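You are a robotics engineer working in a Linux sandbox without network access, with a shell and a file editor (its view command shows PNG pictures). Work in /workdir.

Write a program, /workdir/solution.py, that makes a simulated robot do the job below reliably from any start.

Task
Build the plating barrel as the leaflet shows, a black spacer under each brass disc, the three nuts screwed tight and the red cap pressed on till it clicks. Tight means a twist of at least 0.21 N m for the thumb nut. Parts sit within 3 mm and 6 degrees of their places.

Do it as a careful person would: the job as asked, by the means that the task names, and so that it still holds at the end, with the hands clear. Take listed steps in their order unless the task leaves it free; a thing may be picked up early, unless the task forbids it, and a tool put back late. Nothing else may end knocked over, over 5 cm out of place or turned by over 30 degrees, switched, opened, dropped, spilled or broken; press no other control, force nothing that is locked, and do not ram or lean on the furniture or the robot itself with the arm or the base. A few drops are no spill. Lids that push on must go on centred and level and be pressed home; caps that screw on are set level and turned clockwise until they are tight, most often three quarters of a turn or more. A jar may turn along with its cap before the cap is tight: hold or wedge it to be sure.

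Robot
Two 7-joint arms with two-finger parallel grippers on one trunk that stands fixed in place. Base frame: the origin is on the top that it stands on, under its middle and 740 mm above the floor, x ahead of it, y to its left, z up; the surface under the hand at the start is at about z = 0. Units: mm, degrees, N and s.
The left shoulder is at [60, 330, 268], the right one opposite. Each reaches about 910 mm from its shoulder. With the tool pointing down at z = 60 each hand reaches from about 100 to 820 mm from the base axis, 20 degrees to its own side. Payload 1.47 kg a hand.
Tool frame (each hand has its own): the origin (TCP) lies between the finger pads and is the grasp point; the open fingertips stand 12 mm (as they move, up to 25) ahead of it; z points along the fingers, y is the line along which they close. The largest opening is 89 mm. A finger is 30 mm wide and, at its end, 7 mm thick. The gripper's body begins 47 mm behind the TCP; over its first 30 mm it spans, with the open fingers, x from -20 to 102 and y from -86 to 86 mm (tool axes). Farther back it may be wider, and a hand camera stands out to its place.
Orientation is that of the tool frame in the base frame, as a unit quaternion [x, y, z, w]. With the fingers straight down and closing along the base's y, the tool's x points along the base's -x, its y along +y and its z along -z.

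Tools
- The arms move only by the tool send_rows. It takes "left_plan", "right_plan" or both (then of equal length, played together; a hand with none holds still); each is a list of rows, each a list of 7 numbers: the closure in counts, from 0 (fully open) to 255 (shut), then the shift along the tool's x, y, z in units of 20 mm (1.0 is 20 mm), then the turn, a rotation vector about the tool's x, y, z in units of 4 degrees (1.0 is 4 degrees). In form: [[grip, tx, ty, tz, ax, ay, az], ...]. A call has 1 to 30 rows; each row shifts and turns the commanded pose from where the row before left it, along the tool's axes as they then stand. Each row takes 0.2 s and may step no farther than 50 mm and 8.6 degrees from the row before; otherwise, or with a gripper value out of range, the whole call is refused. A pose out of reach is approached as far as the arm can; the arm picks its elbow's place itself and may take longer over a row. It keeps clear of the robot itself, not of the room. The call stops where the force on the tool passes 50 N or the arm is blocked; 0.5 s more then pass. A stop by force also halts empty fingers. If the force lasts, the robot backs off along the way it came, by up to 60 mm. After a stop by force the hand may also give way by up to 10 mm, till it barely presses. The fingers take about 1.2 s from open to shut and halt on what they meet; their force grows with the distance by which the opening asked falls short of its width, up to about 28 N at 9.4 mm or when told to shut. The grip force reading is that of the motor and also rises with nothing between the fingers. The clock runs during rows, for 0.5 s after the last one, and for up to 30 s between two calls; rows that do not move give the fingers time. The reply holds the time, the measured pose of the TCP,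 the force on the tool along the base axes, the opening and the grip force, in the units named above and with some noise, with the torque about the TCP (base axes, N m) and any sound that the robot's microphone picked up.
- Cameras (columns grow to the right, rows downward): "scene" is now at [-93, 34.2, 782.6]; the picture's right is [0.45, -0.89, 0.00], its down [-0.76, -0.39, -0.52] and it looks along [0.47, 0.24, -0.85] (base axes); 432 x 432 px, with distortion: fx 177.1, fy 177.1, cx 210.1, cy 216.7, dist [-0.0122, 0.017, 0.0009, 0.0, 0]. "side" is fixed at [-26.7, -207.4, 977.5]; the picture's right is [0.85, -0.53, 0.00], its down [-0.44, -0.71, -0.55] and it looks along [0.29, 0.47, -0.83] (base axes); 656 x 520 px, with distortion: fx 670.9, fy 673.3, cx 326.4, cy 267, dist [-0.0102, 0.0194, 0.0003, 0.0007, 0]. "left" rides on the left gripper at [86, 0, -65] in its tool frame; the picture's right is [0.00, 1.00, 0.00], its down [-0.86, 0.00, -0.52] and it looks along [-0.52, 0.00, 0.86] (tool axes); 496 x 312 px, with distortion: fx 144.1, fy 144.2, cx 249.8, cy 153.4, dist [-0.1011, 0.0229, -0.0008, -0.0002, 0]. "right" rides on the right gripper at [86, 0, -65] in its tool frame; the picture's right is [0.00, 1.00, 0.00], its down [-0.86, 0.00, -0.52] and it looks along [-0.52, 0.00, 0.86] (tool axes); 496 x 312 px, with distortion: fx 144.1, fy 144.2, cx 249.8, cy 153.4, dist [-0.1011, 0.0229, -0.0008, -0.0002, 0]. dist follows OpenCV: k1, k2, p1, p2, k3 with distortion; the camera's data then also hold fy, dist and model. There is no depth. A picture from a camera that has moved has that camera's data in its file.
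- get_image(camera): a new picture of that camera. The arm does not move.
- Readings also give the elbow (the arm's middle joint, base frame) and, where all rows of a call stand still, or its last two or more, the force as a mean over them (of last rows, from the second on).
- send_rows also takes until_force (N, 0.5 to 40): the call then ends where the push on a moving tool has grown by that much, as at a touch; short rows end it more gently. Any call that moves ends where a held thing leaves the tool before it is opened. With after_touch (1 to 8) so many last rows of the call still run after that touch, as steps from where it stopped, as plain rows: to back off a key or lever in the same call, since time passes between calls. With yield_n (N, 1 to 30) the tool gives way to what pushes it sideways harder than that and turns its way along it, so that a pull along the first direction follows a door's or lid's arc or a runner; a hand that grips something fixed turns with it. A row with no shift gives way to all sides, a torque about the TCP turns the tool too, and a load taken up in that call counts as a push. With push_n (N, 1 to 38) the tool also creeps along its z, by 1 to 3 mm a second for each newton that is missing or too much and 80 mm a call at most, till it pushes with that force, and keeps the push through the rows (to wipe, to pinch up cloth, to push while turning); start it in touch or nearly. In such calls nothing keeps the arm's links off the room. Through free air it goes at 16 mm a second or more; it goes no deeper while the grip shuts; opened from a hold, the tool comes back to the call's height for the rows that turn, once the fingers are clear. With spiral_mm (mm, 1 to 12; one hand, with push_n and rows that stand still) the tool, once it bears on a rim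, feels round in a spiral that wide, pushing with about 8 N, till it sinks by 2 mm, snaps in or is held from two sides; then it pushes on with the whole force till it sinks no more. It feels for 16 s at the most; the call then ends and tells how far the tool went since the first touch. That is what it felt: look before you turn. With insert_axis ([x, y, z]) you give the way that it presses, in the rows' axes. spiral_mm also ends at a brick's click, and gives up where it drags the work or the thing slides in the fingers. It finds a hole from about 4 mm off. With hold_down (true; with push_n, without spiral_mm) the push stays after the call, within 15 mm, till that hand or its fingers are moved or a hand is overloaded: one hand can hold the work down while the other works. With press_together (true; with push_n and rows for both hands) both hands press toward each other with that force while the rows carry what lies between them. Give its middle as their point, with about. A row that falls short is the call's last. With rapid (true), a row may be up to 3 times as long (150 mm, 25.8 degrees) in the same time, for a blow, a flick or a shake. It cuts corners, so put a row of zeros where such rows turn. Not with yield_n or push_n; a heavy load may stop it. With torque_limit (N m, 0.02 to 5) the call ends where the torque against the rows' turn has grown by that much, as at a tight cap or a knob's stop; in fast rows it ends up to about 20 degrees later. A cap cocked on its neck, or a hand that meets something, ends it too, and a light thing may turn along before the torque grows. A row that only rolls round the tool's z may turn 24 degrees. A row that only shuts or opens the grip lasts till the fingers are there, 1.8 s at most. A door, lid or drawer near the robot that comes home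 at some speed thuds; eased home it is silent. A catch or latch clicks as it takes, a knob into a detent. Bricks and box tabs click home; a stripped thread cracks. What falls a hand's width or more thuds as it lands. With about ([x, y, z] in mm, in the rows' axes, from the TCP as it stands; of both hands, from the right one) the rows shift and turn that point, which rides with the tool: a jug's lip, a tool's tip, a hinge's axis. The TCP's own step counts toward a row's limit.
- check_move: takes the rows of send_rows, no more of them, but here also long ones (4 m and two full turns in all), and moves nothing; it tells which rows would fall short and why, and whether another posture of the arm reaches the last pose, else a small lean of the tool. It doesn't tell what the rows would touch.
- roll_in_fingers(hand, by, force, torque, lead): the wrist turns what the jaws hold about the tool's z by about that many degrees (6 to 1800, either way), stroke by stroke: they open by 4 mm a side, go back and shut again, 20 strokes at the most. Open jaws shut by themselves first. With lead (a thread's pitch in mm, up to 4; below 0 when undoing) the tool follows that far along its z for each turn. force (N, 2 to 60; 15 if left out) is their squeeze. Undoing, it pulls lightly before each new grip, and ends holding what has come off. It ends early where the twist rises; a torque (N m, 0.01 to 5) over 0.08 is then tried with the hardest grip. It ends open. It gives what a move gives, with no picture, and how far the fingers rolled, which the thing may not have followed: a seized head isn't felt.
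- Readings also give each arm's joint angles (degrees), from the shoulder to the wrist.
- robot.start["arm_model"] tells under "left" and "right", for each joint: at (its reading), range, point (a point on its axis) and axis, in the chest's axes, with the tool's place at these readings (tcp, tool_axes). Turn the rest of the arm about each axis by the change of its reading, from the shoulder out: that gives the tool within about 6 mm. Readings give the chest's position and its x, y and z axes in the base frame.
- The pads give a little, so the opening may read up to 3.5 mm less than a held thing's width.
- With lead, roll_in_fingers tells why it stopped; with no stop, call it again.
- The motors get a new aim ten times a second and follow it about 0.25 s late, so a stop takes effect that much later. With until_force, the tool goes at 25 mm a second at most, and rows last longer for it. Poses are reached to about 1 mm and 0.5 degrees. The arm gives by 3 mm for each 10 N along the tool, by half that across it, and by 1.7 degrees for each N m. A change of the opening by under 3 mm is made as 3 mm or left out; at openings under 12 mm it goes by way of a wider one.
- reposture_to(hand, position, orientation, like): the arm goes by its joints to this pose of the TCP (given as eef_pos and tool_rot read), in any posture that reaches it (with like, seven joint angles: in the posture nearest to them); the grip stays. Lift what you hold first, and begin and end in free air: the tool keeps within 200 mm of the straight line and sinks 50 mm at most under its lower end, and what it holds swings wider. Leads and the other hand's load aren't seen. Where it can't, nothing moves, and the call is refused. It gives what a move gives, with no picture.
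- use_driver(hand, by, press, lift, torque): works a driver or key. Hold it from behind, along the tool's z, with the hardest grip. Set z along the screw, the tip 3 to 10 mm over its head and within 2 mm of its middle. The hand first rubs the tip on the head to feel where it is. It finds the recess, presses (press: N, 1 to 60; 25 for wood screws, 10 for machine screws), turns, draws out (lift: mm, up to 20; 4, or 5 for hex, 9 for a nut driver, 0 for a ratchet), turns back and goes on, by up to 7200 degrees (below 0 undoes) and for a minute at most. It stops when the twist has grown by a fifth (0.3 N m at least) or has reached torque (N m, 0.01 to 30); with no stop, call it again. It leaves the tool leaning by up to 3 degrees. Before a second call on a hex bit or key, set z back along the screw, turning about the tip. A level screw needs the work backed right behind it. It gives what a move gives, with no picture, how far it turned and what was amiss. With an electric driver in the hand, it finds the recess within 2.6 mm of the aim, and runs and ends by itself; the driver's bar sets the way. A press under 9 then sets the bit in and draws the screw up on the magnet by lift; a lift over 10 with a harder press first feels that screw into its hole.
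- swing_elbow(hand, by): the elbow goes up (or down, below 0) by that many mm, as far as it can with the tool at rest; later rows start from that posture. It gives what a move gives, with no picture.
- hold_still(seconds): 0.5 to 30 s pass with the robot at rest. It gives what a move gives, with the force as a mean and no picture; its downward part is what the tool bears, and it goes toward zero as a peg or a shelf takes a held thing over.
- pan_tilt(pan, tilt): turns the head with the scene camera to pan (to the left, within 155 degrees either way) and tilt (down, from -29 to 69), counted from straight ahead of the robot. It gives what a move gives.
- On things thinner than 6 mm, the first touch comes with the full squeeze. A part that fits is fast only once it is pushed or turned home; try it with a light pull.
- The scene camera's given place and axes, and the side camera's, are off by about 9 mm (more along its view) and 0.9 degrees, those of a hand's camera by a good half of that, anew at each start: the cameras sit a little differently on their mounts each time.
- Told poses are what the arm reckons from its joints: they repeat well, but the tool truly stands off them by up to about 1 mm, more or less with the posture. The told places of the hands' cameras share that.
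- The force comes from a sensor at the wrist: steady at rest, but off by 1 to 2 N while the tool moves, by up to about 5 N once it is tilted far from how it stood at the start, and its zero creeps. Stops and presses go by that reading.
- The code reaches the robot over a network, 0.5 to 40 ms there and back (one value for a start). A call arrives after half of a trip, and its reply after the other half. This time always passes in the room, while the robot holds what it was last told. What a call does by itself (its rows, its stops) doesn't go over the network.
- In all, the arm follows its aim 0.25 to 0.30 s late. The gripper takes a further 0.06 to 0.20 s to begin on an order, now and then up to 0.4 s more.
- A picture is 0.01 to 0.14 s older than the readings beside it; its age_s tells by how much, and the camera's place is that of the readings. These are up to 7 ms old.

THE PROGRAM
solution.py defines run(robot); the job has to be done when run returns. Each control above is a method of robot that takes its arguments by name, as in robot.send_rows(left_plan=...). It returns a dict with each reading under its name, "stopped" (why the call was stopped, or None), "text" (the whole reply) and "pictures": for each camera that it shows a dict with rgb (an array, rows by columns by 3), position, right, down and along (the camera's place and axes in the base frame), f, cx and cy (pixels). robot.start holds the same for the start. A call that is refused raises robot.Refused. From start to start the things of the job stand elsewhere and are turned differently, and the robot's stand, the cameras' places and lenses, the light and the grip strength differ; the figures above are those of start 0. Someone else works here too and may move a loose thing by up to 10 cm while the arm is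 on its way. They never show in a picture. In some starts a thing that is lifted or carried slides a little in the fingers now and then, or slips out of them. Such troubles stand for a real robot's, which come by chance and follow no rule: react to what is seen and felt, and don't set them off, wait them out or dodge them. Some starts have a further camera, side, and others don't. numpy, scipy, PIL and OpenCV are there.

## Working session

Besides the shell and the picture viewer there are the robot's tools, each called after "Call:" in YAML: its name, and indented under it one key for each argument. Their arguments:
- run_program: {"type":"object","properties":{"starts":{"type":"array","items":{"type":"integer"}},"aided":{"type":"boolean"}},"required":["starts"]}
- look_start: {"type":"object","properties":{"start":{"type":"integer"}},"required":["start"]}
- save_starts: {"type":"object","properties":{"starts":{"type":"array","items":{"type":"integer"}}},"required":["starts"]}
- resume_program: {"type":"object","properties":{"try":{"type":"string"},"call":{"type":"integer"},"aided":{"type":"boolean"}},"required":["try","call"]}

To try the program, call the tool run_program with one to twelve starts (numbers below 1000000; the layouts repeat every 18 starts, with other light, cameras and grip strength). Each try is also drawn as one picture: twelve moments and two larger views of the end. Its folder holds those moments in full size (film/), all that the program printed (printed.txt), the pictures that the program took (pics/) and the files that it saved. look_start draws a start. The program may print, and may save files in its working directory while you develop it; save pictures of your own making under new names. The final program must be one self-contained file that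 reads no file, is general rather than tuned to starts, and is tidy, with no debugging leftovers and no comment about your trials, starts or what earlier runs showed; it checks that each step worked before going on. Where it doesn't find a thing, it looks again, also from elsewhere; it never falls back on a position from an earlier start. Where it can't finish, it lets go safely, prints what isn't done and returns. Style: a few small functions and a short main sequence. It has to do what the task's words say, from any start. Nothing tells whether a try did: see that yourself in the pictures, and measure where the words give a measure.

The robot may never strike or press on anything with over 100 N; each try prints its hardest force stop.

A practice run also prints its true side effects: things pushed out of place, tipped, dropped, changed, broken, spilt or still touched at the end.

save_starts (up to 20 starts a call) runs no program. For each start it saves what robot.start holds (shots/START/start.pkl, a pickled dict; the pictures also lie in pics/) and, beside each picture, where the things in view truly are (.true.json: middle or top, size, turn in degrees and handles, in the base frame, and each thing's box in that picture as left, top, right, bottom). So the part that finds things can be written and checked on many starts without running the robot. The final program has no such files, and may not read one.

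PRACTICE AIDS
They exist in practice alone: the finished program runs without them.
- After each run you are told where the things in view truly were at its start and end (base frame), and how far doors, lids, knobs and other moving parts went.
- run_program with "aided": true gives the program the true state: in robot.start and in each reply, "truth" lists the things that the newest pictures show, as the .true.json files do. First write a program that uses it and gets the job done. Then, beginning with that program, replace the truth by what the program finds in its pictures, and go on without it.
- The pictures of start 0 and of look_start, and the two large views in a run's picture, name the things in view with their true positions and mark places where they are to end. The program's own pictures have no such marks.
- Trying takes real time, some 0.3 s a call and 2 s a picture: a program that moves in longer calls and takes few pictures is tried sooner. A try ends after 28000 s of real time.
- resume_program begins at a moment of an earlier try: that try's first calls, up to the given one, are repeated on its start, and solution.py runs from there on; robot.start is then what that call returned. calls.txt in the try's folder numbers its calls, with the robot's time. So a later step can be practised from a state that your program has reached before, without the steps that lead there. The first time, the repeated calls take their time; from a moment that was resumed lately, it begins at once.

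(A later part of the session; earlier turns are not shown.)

View /workdir/view/leaf0.png

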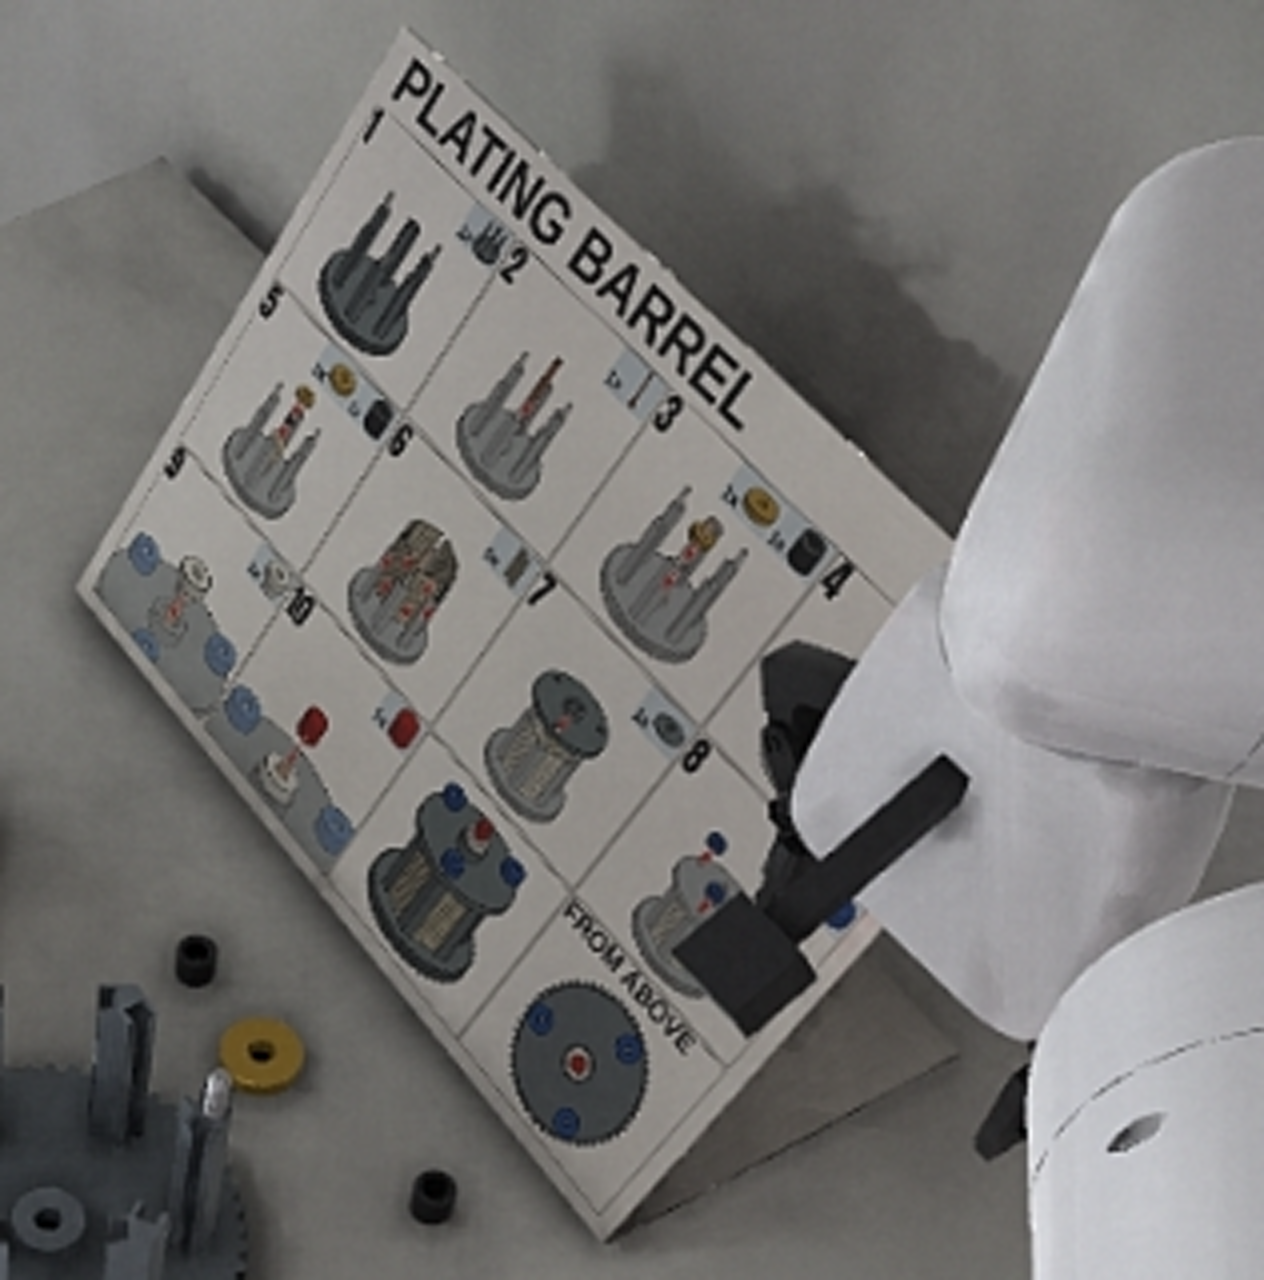

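View /workdir/view/side0.png

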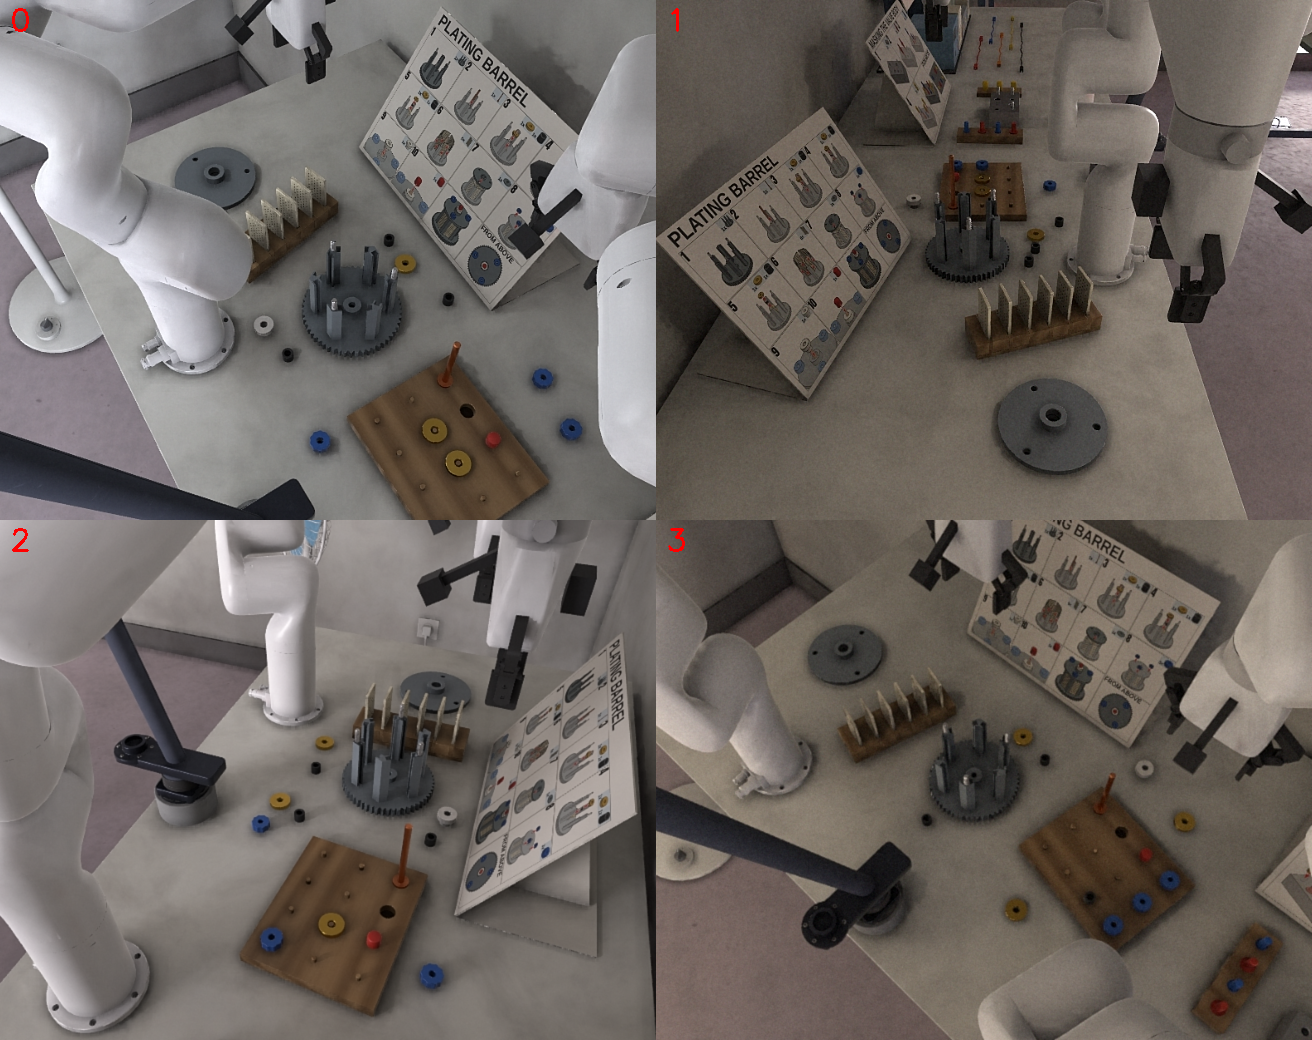

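View /workdir/view/side1.png

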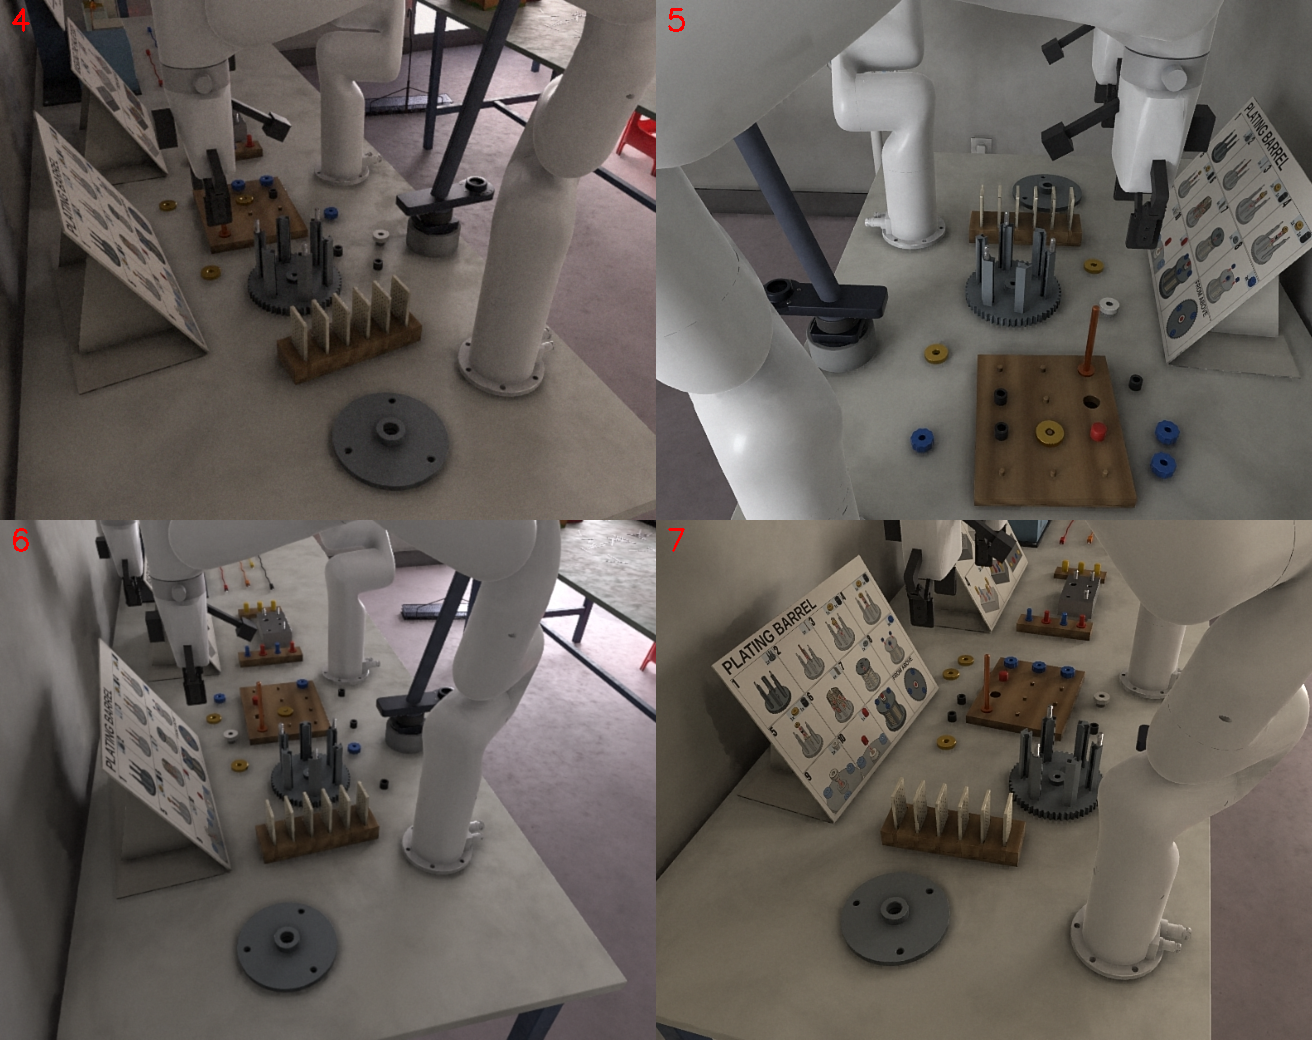

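View /workdir/view/side2.png

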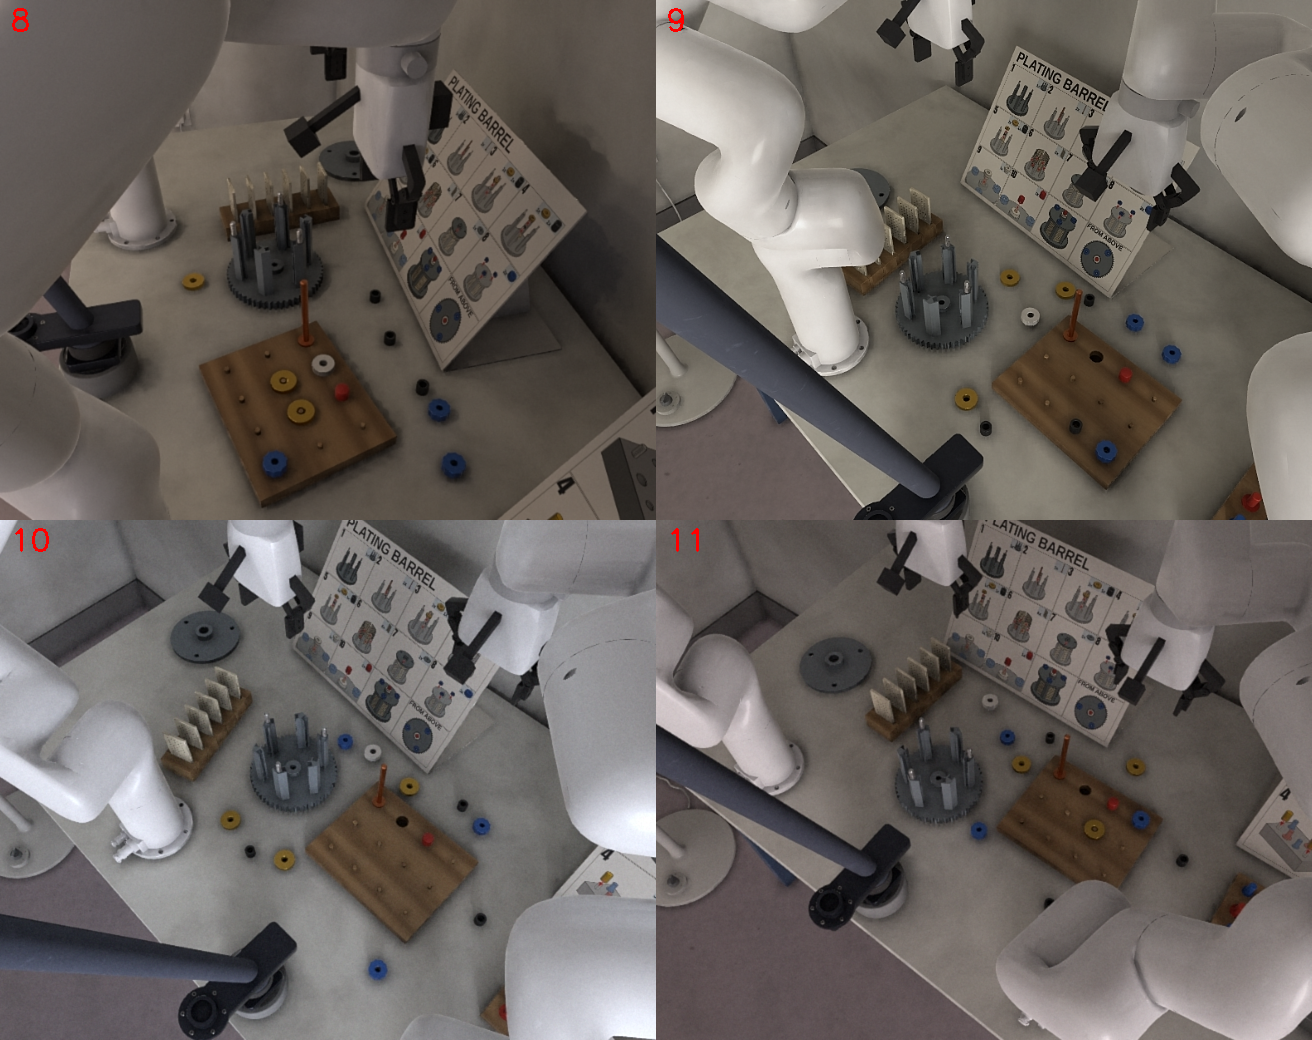

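View /workdir/view/side3.png

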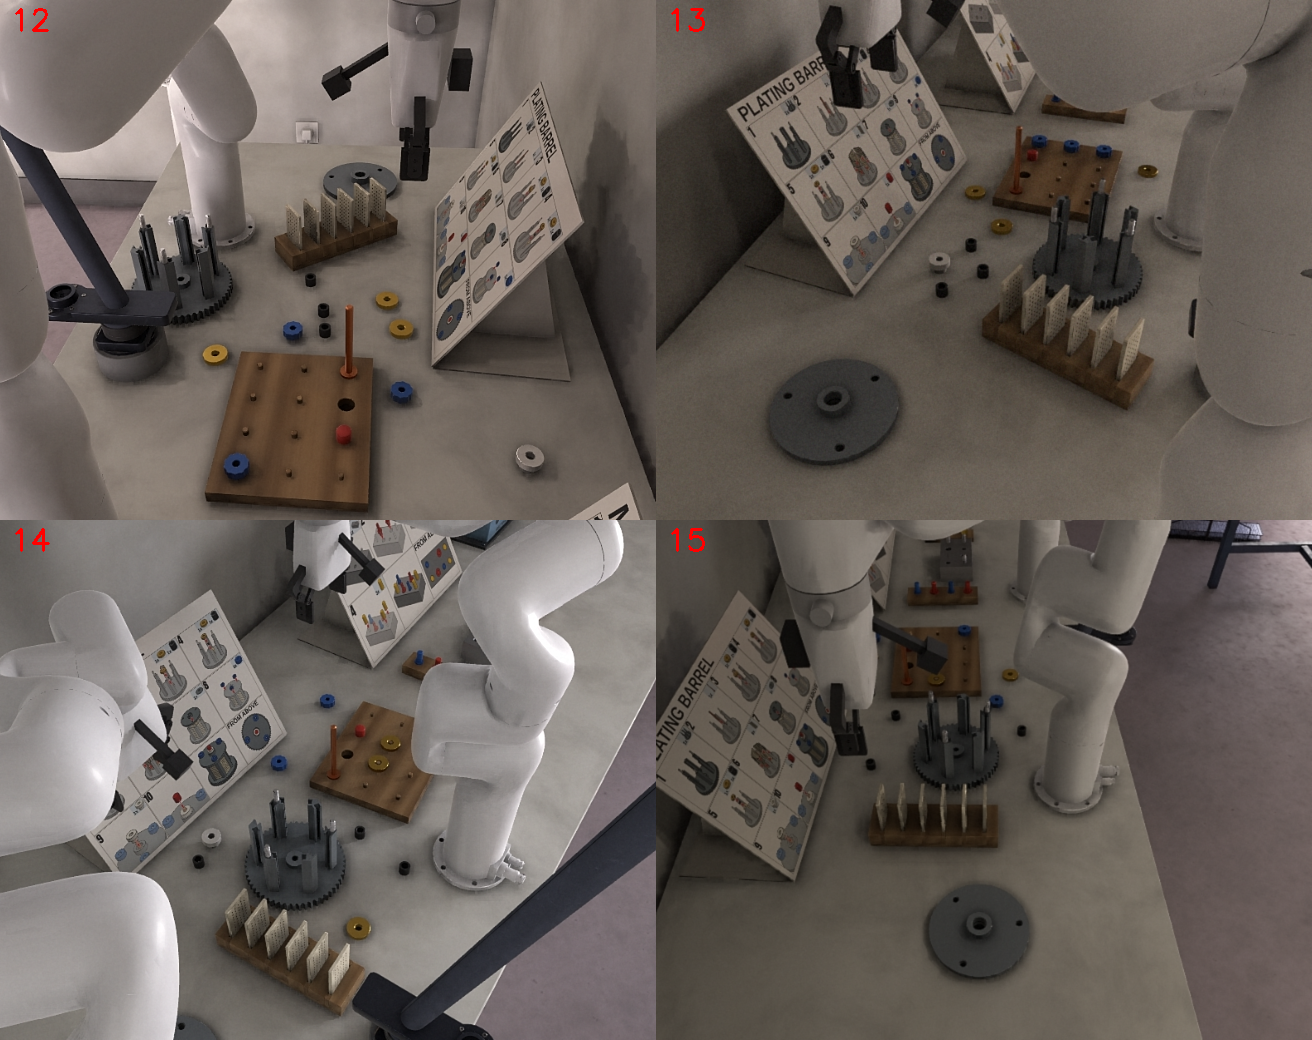

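```bash
cd /workdir; cat > truth.py <<'E'
import json,glob
def truth(i):
    out={}
    for f in glob.glob(f'shots/{i}/pics/*.true.json'):
        for t in json.load(open(f))['things']:
            out[(t['name'],tuple(t['centre']))]=t
    return sorted(out.values(),key=lambda t:t['name'])
if __name__=='__main__':
    for i in range(18):
        T=truth(i)
        s=f'{i}: '
        last=None
        for t in T:
            if t['name']!=last: s+='\n   '+t['name'][-8:]+' '
            last=t['name']
            s+=f"{[int(x) for x in t['centre']]}"+(f"y{t['yaw']:.0f}" if t['name'] in('barrel gear wheel','end plate','contact rod','punched panel') else '')+' '
        print(s.replace('\n   ',' |').replace(', ',','))
E
python3 truth.py
```

```text
0:  |ar wheel [300,238,65]y-91  |ing bush [161,284,11]  |act disc [429,268,4] [288,-1,22] [288,-57,22]  |tact rod [350,55,74]y-90  |nd plate [237,614,12]y161  |ed panel [197,415,53]y-77 [230,423,53]y-77 [263,431,53]y-77 [296,438,53]y-77 [329,446,53]y-77 [363,454,53]y-77  |spacer [432,322,8] [447,171,8] [170,223,8] 
1:  |ar wheel [316,316,65]y-81  |ing bush [448,141,11]  |act disc [181,243,4] [299,107,22] [302,51,22]  |tact rod [358,166,74]y-87  |nd plate [168,697,12]y-6  |ed panel [112,481,53]y-69 [144,493,53]y-69 [176,506,53]y-69 [207,518,53]y-69 [239,530,53]y-69 [271,542,53]y-69  |spacer [131,199,8] [183,294,8] [196,337,8] 
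2:  |ar wheel [308,171,65]y-89  |ing bush [425,112,11]  |act disc [163,238,4] [146,60,4] [317,-156,22]  |tact rod [387,-49,74]y-94  |nd plate [328,487,12]y26  |ed panel [230,310,53]y-90 [264,310,53]y-90 [298,310,53]y-90 [332,310,53]y-90 [366,310,53]y-90 [400,310,53]y-90  |spacer [410,58,8] [192,36,8] [175,159,8] 
3:  |ar wheel [278,36,65]y-88  |ing bush [498,-182,11]  |act disc [465,-294,4] [147,-177,4] [409,31,4]  |tact rod [380,-170,74]y-101  |nd plate [317,432,12]y-47  |ed panel [190,251,53]y-107 [222,241,53]y-107 [255,231,53]y-107 [287,221,53]y-107 [320,211,53]y-107 [352,201,53]y-107  |spacer [396,-33,8] [163,44,8] [236,-256,26] 
4:  |ar wheel [290,40,65]y-90  |ing bush [94,-33,11]  |act disc [421,-45,4] [459,-311,4] [308,-248,22]  |tact rod [374,-138,74]y-92  |nd plate [273,399,12]y63  |ed panel [172,209,53]y-84 [206,212,53]y-84 [240,216,53]y-84 [274,220,53]y-84 [308,223,53]y-84 [341,227,53]y-84  |spacer [131,39,8] [184,-26,8] [246,-246,26] 
5:  |ar wheel [259,144,65]y44  |ing bush [417,104,11]  |act disc [406,229,4] [144,-7,4] [309,-157,22]  |tact rod [366,-42,74]y-88  |nd plate [331,494,12]y36  |ed panel [196,330,53]y-90 [230,330,53]y-90 [264,330,53]y-90 [298,330,53]y-90 [332,330,53]y-90 [366,330,53]y-90  |spacer [437,-52,8] [244,-104,26] [247,-160,26] 
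6:  |ar wheel [245,95,65]y-93  |ing bush [391,-84,11]  |act disc [423,-180,4] [256,-145,22] [383,15,4]  |tact rod [318,-89,74]y-91  |nd plate [360,472,12]y-62  |ed panel [181,251,53]y-86 [215,253,53]y-86 [249,256,53]y-86 [282,258,53]y-86 [316,261,53]y-86 [350,264,53]y-86  |spacer [104,-81,8] [101,145,8] [97,-224,8] 
7:  |ar wheel [194,47,65]y119  |ing bush [150,-221,11]  |act disc [414,-18,4] [476,-247,4] [461,-310,4]  |tact rod [363,-121,74]y-93  |nd plate [364,376,12]y57  |ed panel [244,208,53]y-87 [278,209,53]y-87 [312,211,53]y-87 [345,213,53]y-87 [379,215,53]y-87 [413,217,53]y-87  |spacer [425,-156,8] [152,-127,8] [426,-94,8] 
8:  |ar wheel [280,144,65]y6  |ing bush [310,-84,17]  |act disc [142,157,4] [250,-99,22] [263,-153,22]  |tact rod [297,-29,74]y-76  |nd plate [508,462,12]y-44  |ed panel [231,290,53]y-86 [265,293,53]y-86 [299,295,53]y-86 [333,298,53]y-86 [367,300,53]y-86 [401,303,53]y-86  |spacer [423,-45,8] [439,-143,8] [428,47,8] 
9:  |ar wheel [241,252,65]y95  |ing bush [335,127,11]  |act disc [151,94,4] [432,128,4] [380,219,4]  |tact rod [352,52,74]y-90  |nd plate [310,610,12]y-114  |ed panel [180,413,53]y-84 [213,416,53]y-84 [247,420,53]y-84 [281,423,53]y-84 [315,427,53]y-84 [349,430,53]y-84  |spacer [443,82,8] [137,36,8] [229,-61,26] 
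10:  |ar wheel [308,235,65]y-92  |ing bush [439,153,11]  |act disc [159,245,4] [174,119,4] [437,59,4]  |tact rod [367,74,74]y-90  |nd plate [416,629,12]y-86  |ed panel [176,397,53]y-73 [208,407,53]y-73 [241,417,53]y-73 [273,427,53]y-73 [306,437,53]y-73 [338,447,53]y-73  |spacer [472,-37,8] [142,172,8] [324,-187,8] 
11:  |ar wheel [223,48,65]y1  |ing bush [429,81,11]  |act disc [475,-230,4] [350,-52,4] [305,-238,22]  |tact rod [367,-126,74]y-90  |nd plate [322,412,12]y-78  |ed panel [266,217,53]y-92 [300,215,53]y-92 [334,214,53]y-92 [368,212,53]y-92 [402,211,53]y-92 [436,210,53]y-92  |spacer [432,-63,8] [352,-389,8] [149,-248,8] 
12:  |ar wheel [33,153,65]y94  |ing bush [543,-149,11]  |act disc [369,147,4] [120,8,4] [391,82,4]  |tact rod [317,-26,74]y-90  |nd plate [311,514,12]y-11  |ed panel [208,257,53]y-55 [236,277,53]y-55 [264,296,53]y-55 [292,315,53]y-55 [320,334,53]y-55 [348,354,53]y-55  |spacer [270,112,8] [276,67,8] [242,186,8] 
13:  |ar wheel [211,-166,65]y89  |ing bush [427,-113,11]  |act disc [145,-489,4] [433,-330,4] [363,-243,4]  |tact rod [360,-334,74]y-92  |nd plate [465,174,12]y-179  |ed panel [136,39,53]y-110 [168,27,53]y-110 [200,16,53]y-110 [232,4,53]y-110 [264,-8,53]y-110 [296,-19,53]y-110  |spacer [407,-62,8] [361,-119,8] [396,-176,8] 
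14:  |ar wheel [293,-160,65]y-91  |ing bush [437,-123,11]  |act disc [147,-118,4] [285,-411,22] [292,-467,22]  |tact rod [340,-348,74]y-83  |nd plate [249,203,12]y112  |ed panel [121,-22,53]y-88 [155,-21,53]y-88 [189,-19,53]y-88 [223,-18,53]y-88 [257,-17,53]y-88 [291,-16,53]y-88  |spacer [429,-78,8] [140,-249,8] [238,-271,8] 
15:  |ar wheel [264,252,65]y-106  |ing bush [525,31,11]  |act disc [305,42,22] [145,9,4] [457,-63,4]  |tact rod [367,42,74]y-90  |nd plate [232,612,12]y126  |ed panel [217,425,53]y-93 [251,424,53]y-93 [285,422,53]y-93 [319,420,53]y-93 [352,418,53]y-93 [386,417,53]y-93  |spacer [134,188,8] [426,269,8] [387,135,8] 
16:  |ar wheel [290,40,65]y-90  |ing bush [123,-43,11]  |act disc [438,45,4] [301,-184,22] [302,-240,22]  |tact rod [363,-128,74]y-90  |nd plate [381,394,12]y70  |ed panel [143,225,53]y-93 [177,224,53]y-93 [211,222,53]y-93 [245,221,53]y-93 [279,219,53]y-93 [313,218,53]y-93  |spacer [346,145,8] [164,90,8] [155,-235,8] 
17:  |ar wheel [227,263,65]y-2  |ing bush [285,125,11]  |act disc [262,46,22] [94,214,4] [252,-65,22]  |tact rod [324,41,74]y-95  |nd plate [195,626,12]y15  |ed panel [210,429,53]y-91 [244,429,53]y-91 [278,429,53]y-91 [312,428,53]y-91 [346,428,53]y-91 [380,428,53]y-91  |spacer [336,246,8] [181,132,8] [86,152,8] 
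```

```bash
cd /workdir; mkdir -p dev; cat > dev/base0.py <<'E'
import numpy as np, pickle, time, os, sys
from scipy.spatial.transform import Rotation as Rot
def down(yaw=0., tilt=0.):
    # yaw about base z; tilt about tool y
    return Rot.from_euler('z',yaw,degrees=True)*Rot.from_quat([0,1,0,0])*Rot.from_euler('y',tilt,degrees=True)
class Arm:
    def __init__(s,robot,side):
        s.r=robot; s.side=side; s.grip=0; s.upd(robot.start)
    def upd(s,rep):
        s.rep=rep
        s.p=np.array(rep[s.side+'_eef_pos'],float); s.R=Rot.from_quat(rep[s.side+'_tool_rot'])
    def rows(s,p,R,step=40,dstep=8):
        p=np.array(p,float); rv=(s.R.inv()*R).as_rotvec()
        n=int(max(1,np.ceil(np.linalg.norm(p-s.p)/step),np.ceil(np.degrees(np.linalg.norm(rv))/dstep)))
        out=[]; Rc=s.R
        for i in range(n):
            d=Rc.inv().apply((p-s.p)/n)
            out.append([s.grip,*(d/20),*(np.degrees(rv)/n/4)])
            Rc=Rc*Rot.from_rotvec(rv/n)
        return [[float(x) for x in r] for r in out]
    def send(s,rows,**k):
        rep=s.r.send_rows(**{s.side+'_plan':rows},**k); s.upd(rep); return rep
    def go(s,p,R=None,step=40,**k):
        R=s.R if R is None else R
        rows=s.rows(p,R,step)
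        for i in range(0,len(rows),30):
            rep=s.send(rows[i:i+30],**k)
            if rep['stopped']: print('stopped',rep['stopped']); break
        return rep
    def close(s,g):
        s.grip=g
        return s.send([[g,0,0,0,0,0,0]])
    def shot(s,name=None):
        rep=s.r.get_image(camera=s.side)
        return rep
E
cat dev/base0.py > solution.py; cat >> solution.py <<'E'
def run(robot):
    print(os.getcwd(), os.listdir('.'), os.path.exists('/workdir/dev'), sys.version)
    print([m for m in dir(robot) if not m.startswith('_')])
    print(robot.start.get('truth'))
    L=Arm(robot,'left'); R=Arm(robot,'right')
    shots=[]
    rep=L.go([376,400,295],down())
    print({k:v for k,v in rep.items() if k not in('pictures',)}, list(rep.get('pictures',{})))
    rep=R.go([400,-200,312],down())
    def snap(a):
        rep=a.shot(); shots.append(rep); print(a.p,a.R.as_quat(),list(rep.keys()) if len(shots)==1 else '')
    for p,yaw,tilt in [([380,238,250],0,0),([340,238,200],0,0),([300,238,170],0,0),([360,238,170],0,0),([300,238,170],30,0),([300,238,170],60,0),([300,238,170],-30,0),([300,238,170],-60,0),([300,238,220],0,0),([300,440,200],13,0),([300,440,150],13,0),([300,440,150],-77,0),([237,614,150],-30,0),([237,614,80],-30,0)]:
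        L.go(p,down(yaw,tilt)); snap(L)
    L.go([300,520,250],down())
    for p,yaw,tilt in [([380,-30,250],0,0),([340,-30,170],0,0),([300,-60,90],0,0),([350,-60,80],0,0),([350,-60,200],0,0),([350,55,170],0,0)]:
        R.go(p,down(yaw,tilt)); snap(R)
    pickle.dump(shots,open('shots.pkl','wb'))
E
```

```text
(no output)
```

Call:
run_program:
  starts: [0]
  aided: true

```text
start 0: the program ran to its end; ended at 36 s after 43 calls; force stops 0; side effects: none; picture: runs/002_start0/film.png
truly, at the start (base frame, mm): barrel gear wheel middle [300.0, 238.0, 65.0], turned -91.0 degrees; punched panel middle [197.0, 415.0, 53.0], turned -77.0 degrees; punched panel middle [230.0, 423.0, 53.0], turned -77.0 degrees; punched panel middle [263.0, 431.0, 53.0], turned -77.0 degrees; punched panel middle [296.0, 438.0, 53.0], turned -77.0 degrees; punched panel middle [329.0, 446.0, 53.0], turned -77.0 degrees; punched panel middle [363.0, 454.0, 53.0], turned -77.0 degrees; contact rod middle [350.0, 55.0, 74.0], turned -90.0 degrees; spacer middle [432.0, 322.0, 8.0], turned -93.0 degrees; contact disc middle [429.0, 268.0, 4.0], turned -123.0 degrees; spacer middle [447.0, 171.0, 8.0], turned 116.0 degrees; contact disc middle [288.0, -1.0, 22.0], turned -90.0 degrees; spacer middle [170.0, 223.0, 8.0], turned -7.0 degrees; contact disc middle [288.0, -57.0, 22.0], turned -90.0 degrees; end plate middle [237.0, 614.0, 12.0], turned 161.0 degrees; bearing bush middle [161.0, 284.0, 11.0], turned -16.0 degrees
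truly, at the end (base frame, mm): barrel gear wheel middle [300.0, 238.0, 65.0], turned -91.0 degrees; punched panel middle [197.0, 415.0, 53.0], turned -77.0 degrees; punched panel middle [230.0, 423.0, 53.0], turned -77.0 degrees; punched panel middle [263.0, 431.0, 53.0], turned -77.0 degrees; punched panel middle [296.0, 438.0, 53.0], turned -77.0 degrees; punched panel middle [329.0, 446.0, 53.0], turned -77.0 degrees; punched panel middle [363.0, 454.0, 53.0], turned -77.0 degrees; contact rod middle [350.0, 55.0, 74.0], turned -90.0 degrees; spacer middle [432.0, 322.0, 8.0], turned -93.0 degrees; contact disc middle [429.0, 268.0, 4.0], turned -123.0 degrees; spacer middle [447.0, 171.0, 8.0], turned 116.0 degrees; contact disc middle [288.0, -1.0, 22.0], turned -90.0 degrees; spacer middle [170.0, 223.0, 8.0], turned -7.0 degrees; contact disc middle [288.0, -57.0, 22.0], turned -90.0 degrees; end plate middle [237.0, 614.0, 12.0], turned 161.0 degrees; bearing bush middle [161.0, 284.0, 11.0], turned -16.0 degrees
], 'yaw': -90.0, 'tilt': 0, 'foot_top_z': [9.0, 140.0]}, {'name': 'spacer', 'centre': [432.0, 322.0, 8.0], 'size': [18.0, 18.0, 16.0], 'yaw': -93.0, 'tilt': 0, 'foot_top_z': [0.0, 16.0]}, {'name': 'contact disc', 'centre': [429.0, 268.0, 4.0], 'size': [36.0, 36.0, 8.0], 'yaw': -123.0, 'tilt': 0, 'foot_top_z': [0.0, 8.0]}, {'name': 'spacer', 'centre': [447.0, 171.0, 8.0], 'size': [18.0, 18.0, 16.0], 'yaw': 116.0, 'tilt': 0, 'foot_top_z': [0.0, 16.0]}, {'name': 'contact disc', 'centre': [288.0, -1.0, 22.0], 'size': [36.0, 36.0, 8.0], 'yaw': -90.0, 'tilt': 0, 'foot_top_z': [18.0, 26.0]}, {'name': 'spacer', 'centre': [170.0, 223.0, 8.0], 'size': [18.0, 18.0, 16.0], 'yaw': -7.0, 'tilt': 0, 'foot_top_z': [0.0, 16.0]}, {'name': 'contact disc', 'centre': [288.0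, -57.0, 22.0], 'size': [36.0, 36.0, 8.0], 'yaw': -90.0, 'tilt': 0, 'foot_top_z': [18.0, 26.0]}, {'name': 'end plate', 'centre': [237.0, 614.0, 12.0], 'size': [152.0, 152.0, 24.0], 'yaw': 161.0, 'tilt': 0, 'foot_top_z': [0.0, 24.0]}, {'name': 'bearing bush', 'centre': [161.0, 284.0, 11.0], 'size': [32.0, 32.0, 22.0], 'yaw': -16.0, 'tilt': 0, 'foot_top_z': [0.0, 22.0]}]} []
[380.3 236.9 250. ] [0. 1. 0. 0.] ['stopped', 'text', 'taken', 'truth', 'pictures']
[340.2 237.7 200.1] [0. 1. 0. 0.] 
[300.1 238.6 170.4] [0.        0.9999995 0.        0.001    ] 
[360.2 237.6 170.1] [ 0.001      0.9999975  0.        -0.002    ] 
[311.4 237.8 169.1] [-0.21301065  0.97704885  0.00100005  0.00100005] 
[311.4 237.9 169. ] [-0.21205578  0.97725705  0.00100026  0.        ] 
[300.  238.  169.7] [ 0.25990113  0.96563265 -0.00199924 -0.00099962] 
[299.7 238.1 170.5] [0.50000775 0.86601342 0.00200003 0.00300005] 
[300.4 237.6 220. ] [-0.00199999  0.999997   -0.001      -0.001     ] 
[299.7 440.7 200.1] [-0.11295432  0.99359817  0.00199919  0.        ] 
[300.5 439.8 149.8] [-0.11196697  0.9937069  -0.00299912 -0.00099971] 
[300.7 439.4 149.9] [ 0.62200809  0.78301018  0.         -0.00100001] 
[237.8 613.4 150.4] [0.26108526 0.96531523 0.         0.00100033] 
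[237.1 613.4  81. ] [0.25710196 0.96638325 0.0010004  0.0010004 ] 
[379.5 -29.3 249.9] [ 0.001      0.9999985 -0.001     -0.001    ] 
[340.6 -30.7 169.6] [-0.00399996  0.9999895   0.00099999  0.00199998] 
[298.8 -60.   89.7] [ 0.001     0.999999 -0.001     0.      ] 
[351.  -60.7  80.1] [ 0.00199999  0.999997   -0.001      -0.001     ] 
[349.7 -59.9 200.3] [-0.00299997  0.9999915   0.00199998  0.00199998] 
[350.2  54.  170.2] [ 0.00299999  0.999995   -0.001       0.        ]
```

```bash
cd /workdir; ls -la runs/002_start0 runs/002_start0/* | head -80; head -c 600 runs/002_start0/printed.txt; echo; sed -n 4,4p runs/002_start0/printed.txt | head -c 2500; echo; head -20 runs/002_start0/calls.txt | cut -c1-200
```

```text
-rw-r--r-- 1 agent agent     841 Jan  1  1970 runs/002_start0/calls.txt
-rw-r--r-- 1 agent agent  931915 Jan  1  1970 runs/002_start0/film.png
-rw-r--r-- 1 agent agent    7568 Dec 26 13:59 runs/002_start0/printed.txt
-rw-r--r-- 1 agent agent 9341811 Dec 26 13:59 runs/002_start0/shots.pkl
-rw-r--r-- 1 agent agent    2659 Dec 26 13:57 runs/002_start0/solution.py

runs/002_start0:
total 10068
drwxr-xr-x 4 agent agent    4096 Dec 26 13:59 .
drwxr-xr-x 3 agent agent    4096 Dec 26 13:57 ..
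-rw-r--r-- 1 agent agent     841 Jan  1  1970 calls.txt
drwxr-xr-x 2 agent agent    4096 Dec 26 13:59 film
-rw-r--r-- 1 agent agent  931915 Jan  1  1970 film.png
drwxr-xr-x 2 agent agent    4096 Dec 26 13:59 pics
-rw-r--r-- 1 agent agent    7568 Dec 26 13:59 printed.txt
-rw-r--r-- 1 agent agent 9341811 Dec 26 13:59 shots.pkl
-rw-r--r-- 1 agent agent    2659 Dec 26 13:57 solution.py

runs/002_start0/film:
total 1968
drwxr-xr-x 2 agent agent   4096 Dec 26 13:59 .
drwxr-xr-x 4 agent agent   4096 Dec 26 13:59 ..
-rw-r--r-- 1 agent agent 184177 Jan  1  1970 00_0s.png
-rw-r--r-- 1 agent agent 163965 Jan  1  1970 01_6s.png
-rw-r--r-- 1 agent agent 163965 Jan  1  1970 02_6s.png
-rw-r--r-- 1 agent agent 163620 Jan  1  1970 03_13s.png
-rw-r--r-- 1 agent agent 162180 Jan  1  1970 04_19s.png
-rw-r--r-- 1 agent agent 162180 Jan  1  1970 05_19s.png
-rw-r--r-- 1 agent agent 164024 Jan  1  1970 06_25s.png
-rw-r--r-- 1 agent agent 164024 Jan  1  1970 07_25s.png
-rw-r--r-- 1 agent agent 162017 Jan  1  1970 08_30s.png
-rw-r--r-- 1 agent agent 158546 Jan  1  1970 09_36s.png
-rw-r--r-- 1 agent agent 158546 Jan  1  1970 10_36s.png
-rw-r--r-- 1 agent agent 175189 Jan  1  1970 11_36s.png

runs/002_start0/pics:
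total 5136
drwxr-xr-x 2 agent agent   4096 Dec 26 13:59 .
drwxr-xr-x 4 agent agent   4096 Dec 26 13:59 ..
-rw-r--r-- 1 agent agent    270 Jan  1  1970 000_left.json
-rw-r--r-- 1 agent agent 200748 Jan  1  1970 000_left.png
-rw-r--r-- 1 agent agent    272 Jan  1  1970 000_right.json
-rw-r--r-- 1 agent agent 198291 Jan  1  1970 000_right.png
-rw-r--r-- 1 agent agent    268 Jan  1  1970 000_scene.json
-rw-r--r-- 1 agent agent 237971 Jan  1  1970 000_scene.png
-rw-r--r-- 1 agent agent    273 Jan  1  1970 000_side.json
-rw-r--r-- 1 agent agent 470106 Jan  1  1970 000_side.png
-rw-r--r-- 1 agent agent    273 Jan  1  1970 005_left.json
-rw-r--r-- 1 agent agent 199755 Jan  1  1970 005_left.png
-rw-r--r-- 1 agent agent    268 Jan  1  1970 007_left.json
-rw-r--r-- 1 agent agent 201649 Jan  1  1970 007_left.png
-rw-r--r-- 1 agent agent    273 Jan  1  1970 009_left.json
-rw-r--r-- 1 agent agent 202761 Jan  1  1970 009_left.png
-rw-r--r-- 1 agent agent    273 Jan  1  1970 011_left.json
-rw-r--r-- 1 agent agent 201482 Jan  1  1970 011_left.png
-rw-r--r-- 1 agent agent    274 Jan  1  1970 013_left.json
-rw-r--r-- 1 agent agent 202622 Jan  1  1970 013_left.png
-rw-r--r-- 1 agent agent    275 Jan  1  1970 015_left.json
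-rw-r--r-- 1 agent agent 203260 Jan  1  1970 015_left.png
-rw-r--r-- 1 agent agent    277 Jan  1  1970 018_left.json
-rw-r--r-- 1 agent agent 216521 Jan  1  1970 018_left.png
-rw-r--r-- 1 agent agent    275 Jan  1  1970 020_left.json
-rw-r--r-- 1 agent agent 207398 Jan  1  1970 020_left.png
-rw-r--r-- 1 agent agent    274 Jan  1  1970 022_left.json
-rw-r--r-- 1 agent agent 204397 Jan  1  1970 022_left.png
-rw-r--r-- 1 agent agent    275 Jan  1  1970 025_left.json
-rw-r--r-- 1 agent agent 204556 Jan  1  1970 025_left.png
-rw-r--r-- 1 agent agent    276 Jan  1  1970 027_left.json
-rw-r--r-- 1 agent agent 196912 Jan  1  1970 027_left.png
-rw-r--r-- 1 agent agent    275 Jan  1  1970 029_left.json
-rw-r--r-- 1 agent agent 199342 Jan  1  1970 029_left.png
-rw-r--r-- 1 agent agent    275 Jan  1  1970 032_left.json
-rw-r--r-- 1 agent agent 194529 Jan  1  1970 032_left.png
-rw-r--r-- 1 agent agent    276 Jan  1  1970 034_left.json
-rw-r--r-- 1 agent agent 187238 Jan  1  1970 034_left.png
-rw-r--r-- 1 agent agent    273 Jan  1  1970 038_right.json
-rw-r--r-- 1 agent agent 201949 Jan  1  1970 038_right.png
-rw-r--r-- 1 agent agent    272 Jan  1  1970 040_right.json
-rw-r--r-- 1 agent agent 197261 Jan  1  1970 040_right.png
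-rw-r--r-- 1 agent agent    274 Jan  1  1970 042_right.json
/workdir/runs/002_start0 ['.link', 'solution.py', 'printed.txt', 'pics'] True 3.13.15 (main, Aug  5 2026, 12:25:43) [GCC 15.3.0]
['Refused', 'start']
[{'name': 'barrel gear wheel', 'centre': [300.0, 238.0, 65.0], 'size': [162.0, 161.0, 131.0], 'yaw': -91.0, 'tilt': 0, 'foot_top_z': [0.0, 131.0]}, {'name': 'punched panel', 'centre': [197.0, 415.0, 53.0], 'size': [48.0, 5.0, 90.0], 'yaw': -77.0, 'tilt': 0, 'foot_top_z': [8.0, 98.0]}, {'name': 'punched panel', 'centre': [230.0, 423.0, 53.0], 'size': [48.0, 5.0, 90.0], 'yaw': -77.0, 'tilt': 0, 'foot_top_z': [8.0, 98.0]}, {'name': 'punched panel', 
{'stopped': None, 'text': "time: 2.0\nleft_eef_pos: [375.6, 400.9, 295.0]\nleft_tool_rot: [0.0, 1.0, 0.0, 0.0]\nleft_contact_force: [0.0, -0.2, 0.1]\nleft_torque: [0.03, -0.01, 0.0]\nleft_opening: 88.8\nleft_finger_force: 0.1\nleft_joint angles: [-30.0, -31.5, 13.6, 134.0, 7.3, 77.0, 160.0]\nleft_elbow: [-29.2, 264.1, 544.0]\nright_eef_pos: [461.5, 30.9, 312.8]\nright_tool_rot: [0.001, 1.0, 0.0, -0.001]\nright_contact_force: [0.0, -0.1, 0.2]\nright_torque: [0.02, 0.0, 0.0]\nright_opening: 88.8\nright_finger_force: 0.1\nright_joint angles: [36.3, 12.3, 6.5, 87.8, -1.4, 80.0, -137.0]\nright_elbow: [147.9, -257.8, 542.8]\nleft joints allow a turn about the tool's z of: [360.0, -90.0]\nchest position: [-0.1, 0.0, 268.1]\nchest axes: [[1.0, 0.0, 0.0], [0.0, 1.0, 0.0], [0.0, 0.0, 1.0]]\nhead pan, tilt: [27.1, 58.4]", 'time': 2.0, 'left_eef_pos': [375.6, 400.9, 295.0], 'left_tool_rot': [0.0, 1.0, 0.0, 0.0], 'left_contact_force': [0.0, -0.2, 0.1], 'left_torque': [0.03, -0.01, 0.0], 'left_opening': 88.8, 'left_finger_force': 0.1, 'left_joint angles': [-30.0, -31.5, 13.6, 134.0, 7.3, 77.0, 160.0], 'left_elbow': [-29.2, 264.1, 544.0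], 'right_eef_pos': [461.5, 30.9, 312.8], 'right_tool_rot': [0.001, 1.0, 0.0, -0.001], 'right_contact_force': [0.0, -0.1, 0.2], 'right_torque': [0.02, 0.0, 0.0], 'right_opening': 88.8, 'right_finger_force': 0.1, 'right_joint angles': [36.3, 12.3, 6.5, 87.8, -1.4, 80.0, -137.0], 'right_elbow': [147.9, -257.8, 542.8], "left joints allow a turn about the tool's z of": [360.0, -90.0], 'chest position': [-0.1, 0.0, 268.1], 'chest axes': [[1.0, 0.0, 0.0], [0.0, 1.0, 0.0], [0.0, 0.0, 1.0]], 'head pan, tilt': [27.1, 58.4], 'truth': [{'name': 'barrel gear wheel', 'centre': [300.0, 238.0, 65.0], 'size': [162.0, 161.0, 131.0], 'yaw': -91.0, 'tilt': 0, 'foot_top_z': [0.0, 131.0]}, {'name': 'punched panel', 'centre': [197.0, 415.0, 53.0], 'size': [48.0, 5.0, 90.0], 'yaw': -77.0, 'tilt': 0, 'foot_top_z': [8.0, 98.0]}, {'name': 'punched panel', 'centre': [230.0, 423.0, 53.0], 'size': [48.0, 5.0, 90.0], 'yaw': -77.0, 'tilt': 0, 'foot_top_z': [8.0, 98.0]}, {'name': 'punched panel', 'centre': [263.0, 431.0, 53.0], 'size': [48.0, 5.0, 90.0], 'yaw': -77.0, 'tilt': 0, 'foot_top_z': [8.0, 98.0]}, {'name': 'punched panel', 'centre': [296.0, 438.0, 53.0], 'size': [48.0, 5.0, 90.0], 'yaw': -77.0, 'tilt': 0, 'foot_top_z': [8.0, 98.0]}, {'name': 'punched panel', 'centre': [329.0, 446.0, 53.0], 'size': [48.0, 5.0, 90.0], 'yaw': -77.0, 'tilt': 0, 'foot_top_z': [8.0, 9
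1 2.0 s send_rows
2 3.9 s send_rows
3 6.2 s send_rows
4 6.2 s get_image
5 7.1 s send_rows
6 7.1 s get_image
7 8.1 s send_rows
8 8.1 s get_image
9 9.0 s send_rows
10 9.1 s get_image
11 10.4 s send_rows
12 10.4 s get_image
13 11.1 s send_rows
14 11.2 s get_image
15 13.1 s send_rows
16 13.1 s get_image
17 14.5 s send_rows
18 14.5 s get_image
19 16.6 s send_rows
20 16.6 s get_image
```

```bash
cd /workdir; cat > dev/mk.py <<'E'
import sys,cv2,numpy as np
# usage: mk.py out scale cols [crop x0,y0,x1,y1 or -] files...
out=sys.argv[1]; sc=float(sys.argv[2]); cols=int(sys.argv[3]); crop=sys.argv[4]; files=sys.argv[5:]
ims=[]
for f in files:
    im=cv2.imread(f)
    if crop!='-':
        x0,y0,x1,y1=map(int,crop.split(',')); im=im[y0:y1,x0:x1]
    im=cv2.resize(im,None,fx=sc,fy=sc,interpolation=cv2.INTER_CUBIC if sc>1 else cv2.INTER_AREA)
    cv2.putText(im,f.split('/')[-1][:-4],(4,14),0,0.5,(0,255,255),1)
    ims.append(im)
h=max(i.shape[0] for i in ims); w=max(i.shape[1] for i in ims)
ims=[cv2.copyMakeBorder(i,0,h-i.shape[0],0,w-i.shape[1],0) for i in ims]
while len(ims)%cols: ims.append(np.zeros_like(ims[0]))
cv2.imwrite(out,np.vstack([np.hstack(ims[i:i+cols]) for i in range(0,len(ims),cols)]))
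E
P=runs/002_start0/pics; python3 dev/mk.py view/a.png 1.6 2 - $P/005_left.png $P/007_left.png $P/009_left.png $P/011_left.png;  python3 dev/mk.py view/b.png 1.6 2 - $P/025_left.png $P/027_left.png $P/029_left.png $P/034_left.png; ls $P/*.png | tail -8
```

```text
runs/002_start0/pics/032_left.png
runs/002_start0/pics/034_left.png
runs/002_start0/pics/038_right.png
runs/002_start0/pics/040_right.png
runs/002_start0/pics/042_right.png
runs/002_start0/pics/044_right.png
runs/002_start0/pics/046_right.png
runs/002_start0/pics/049_right.png
```

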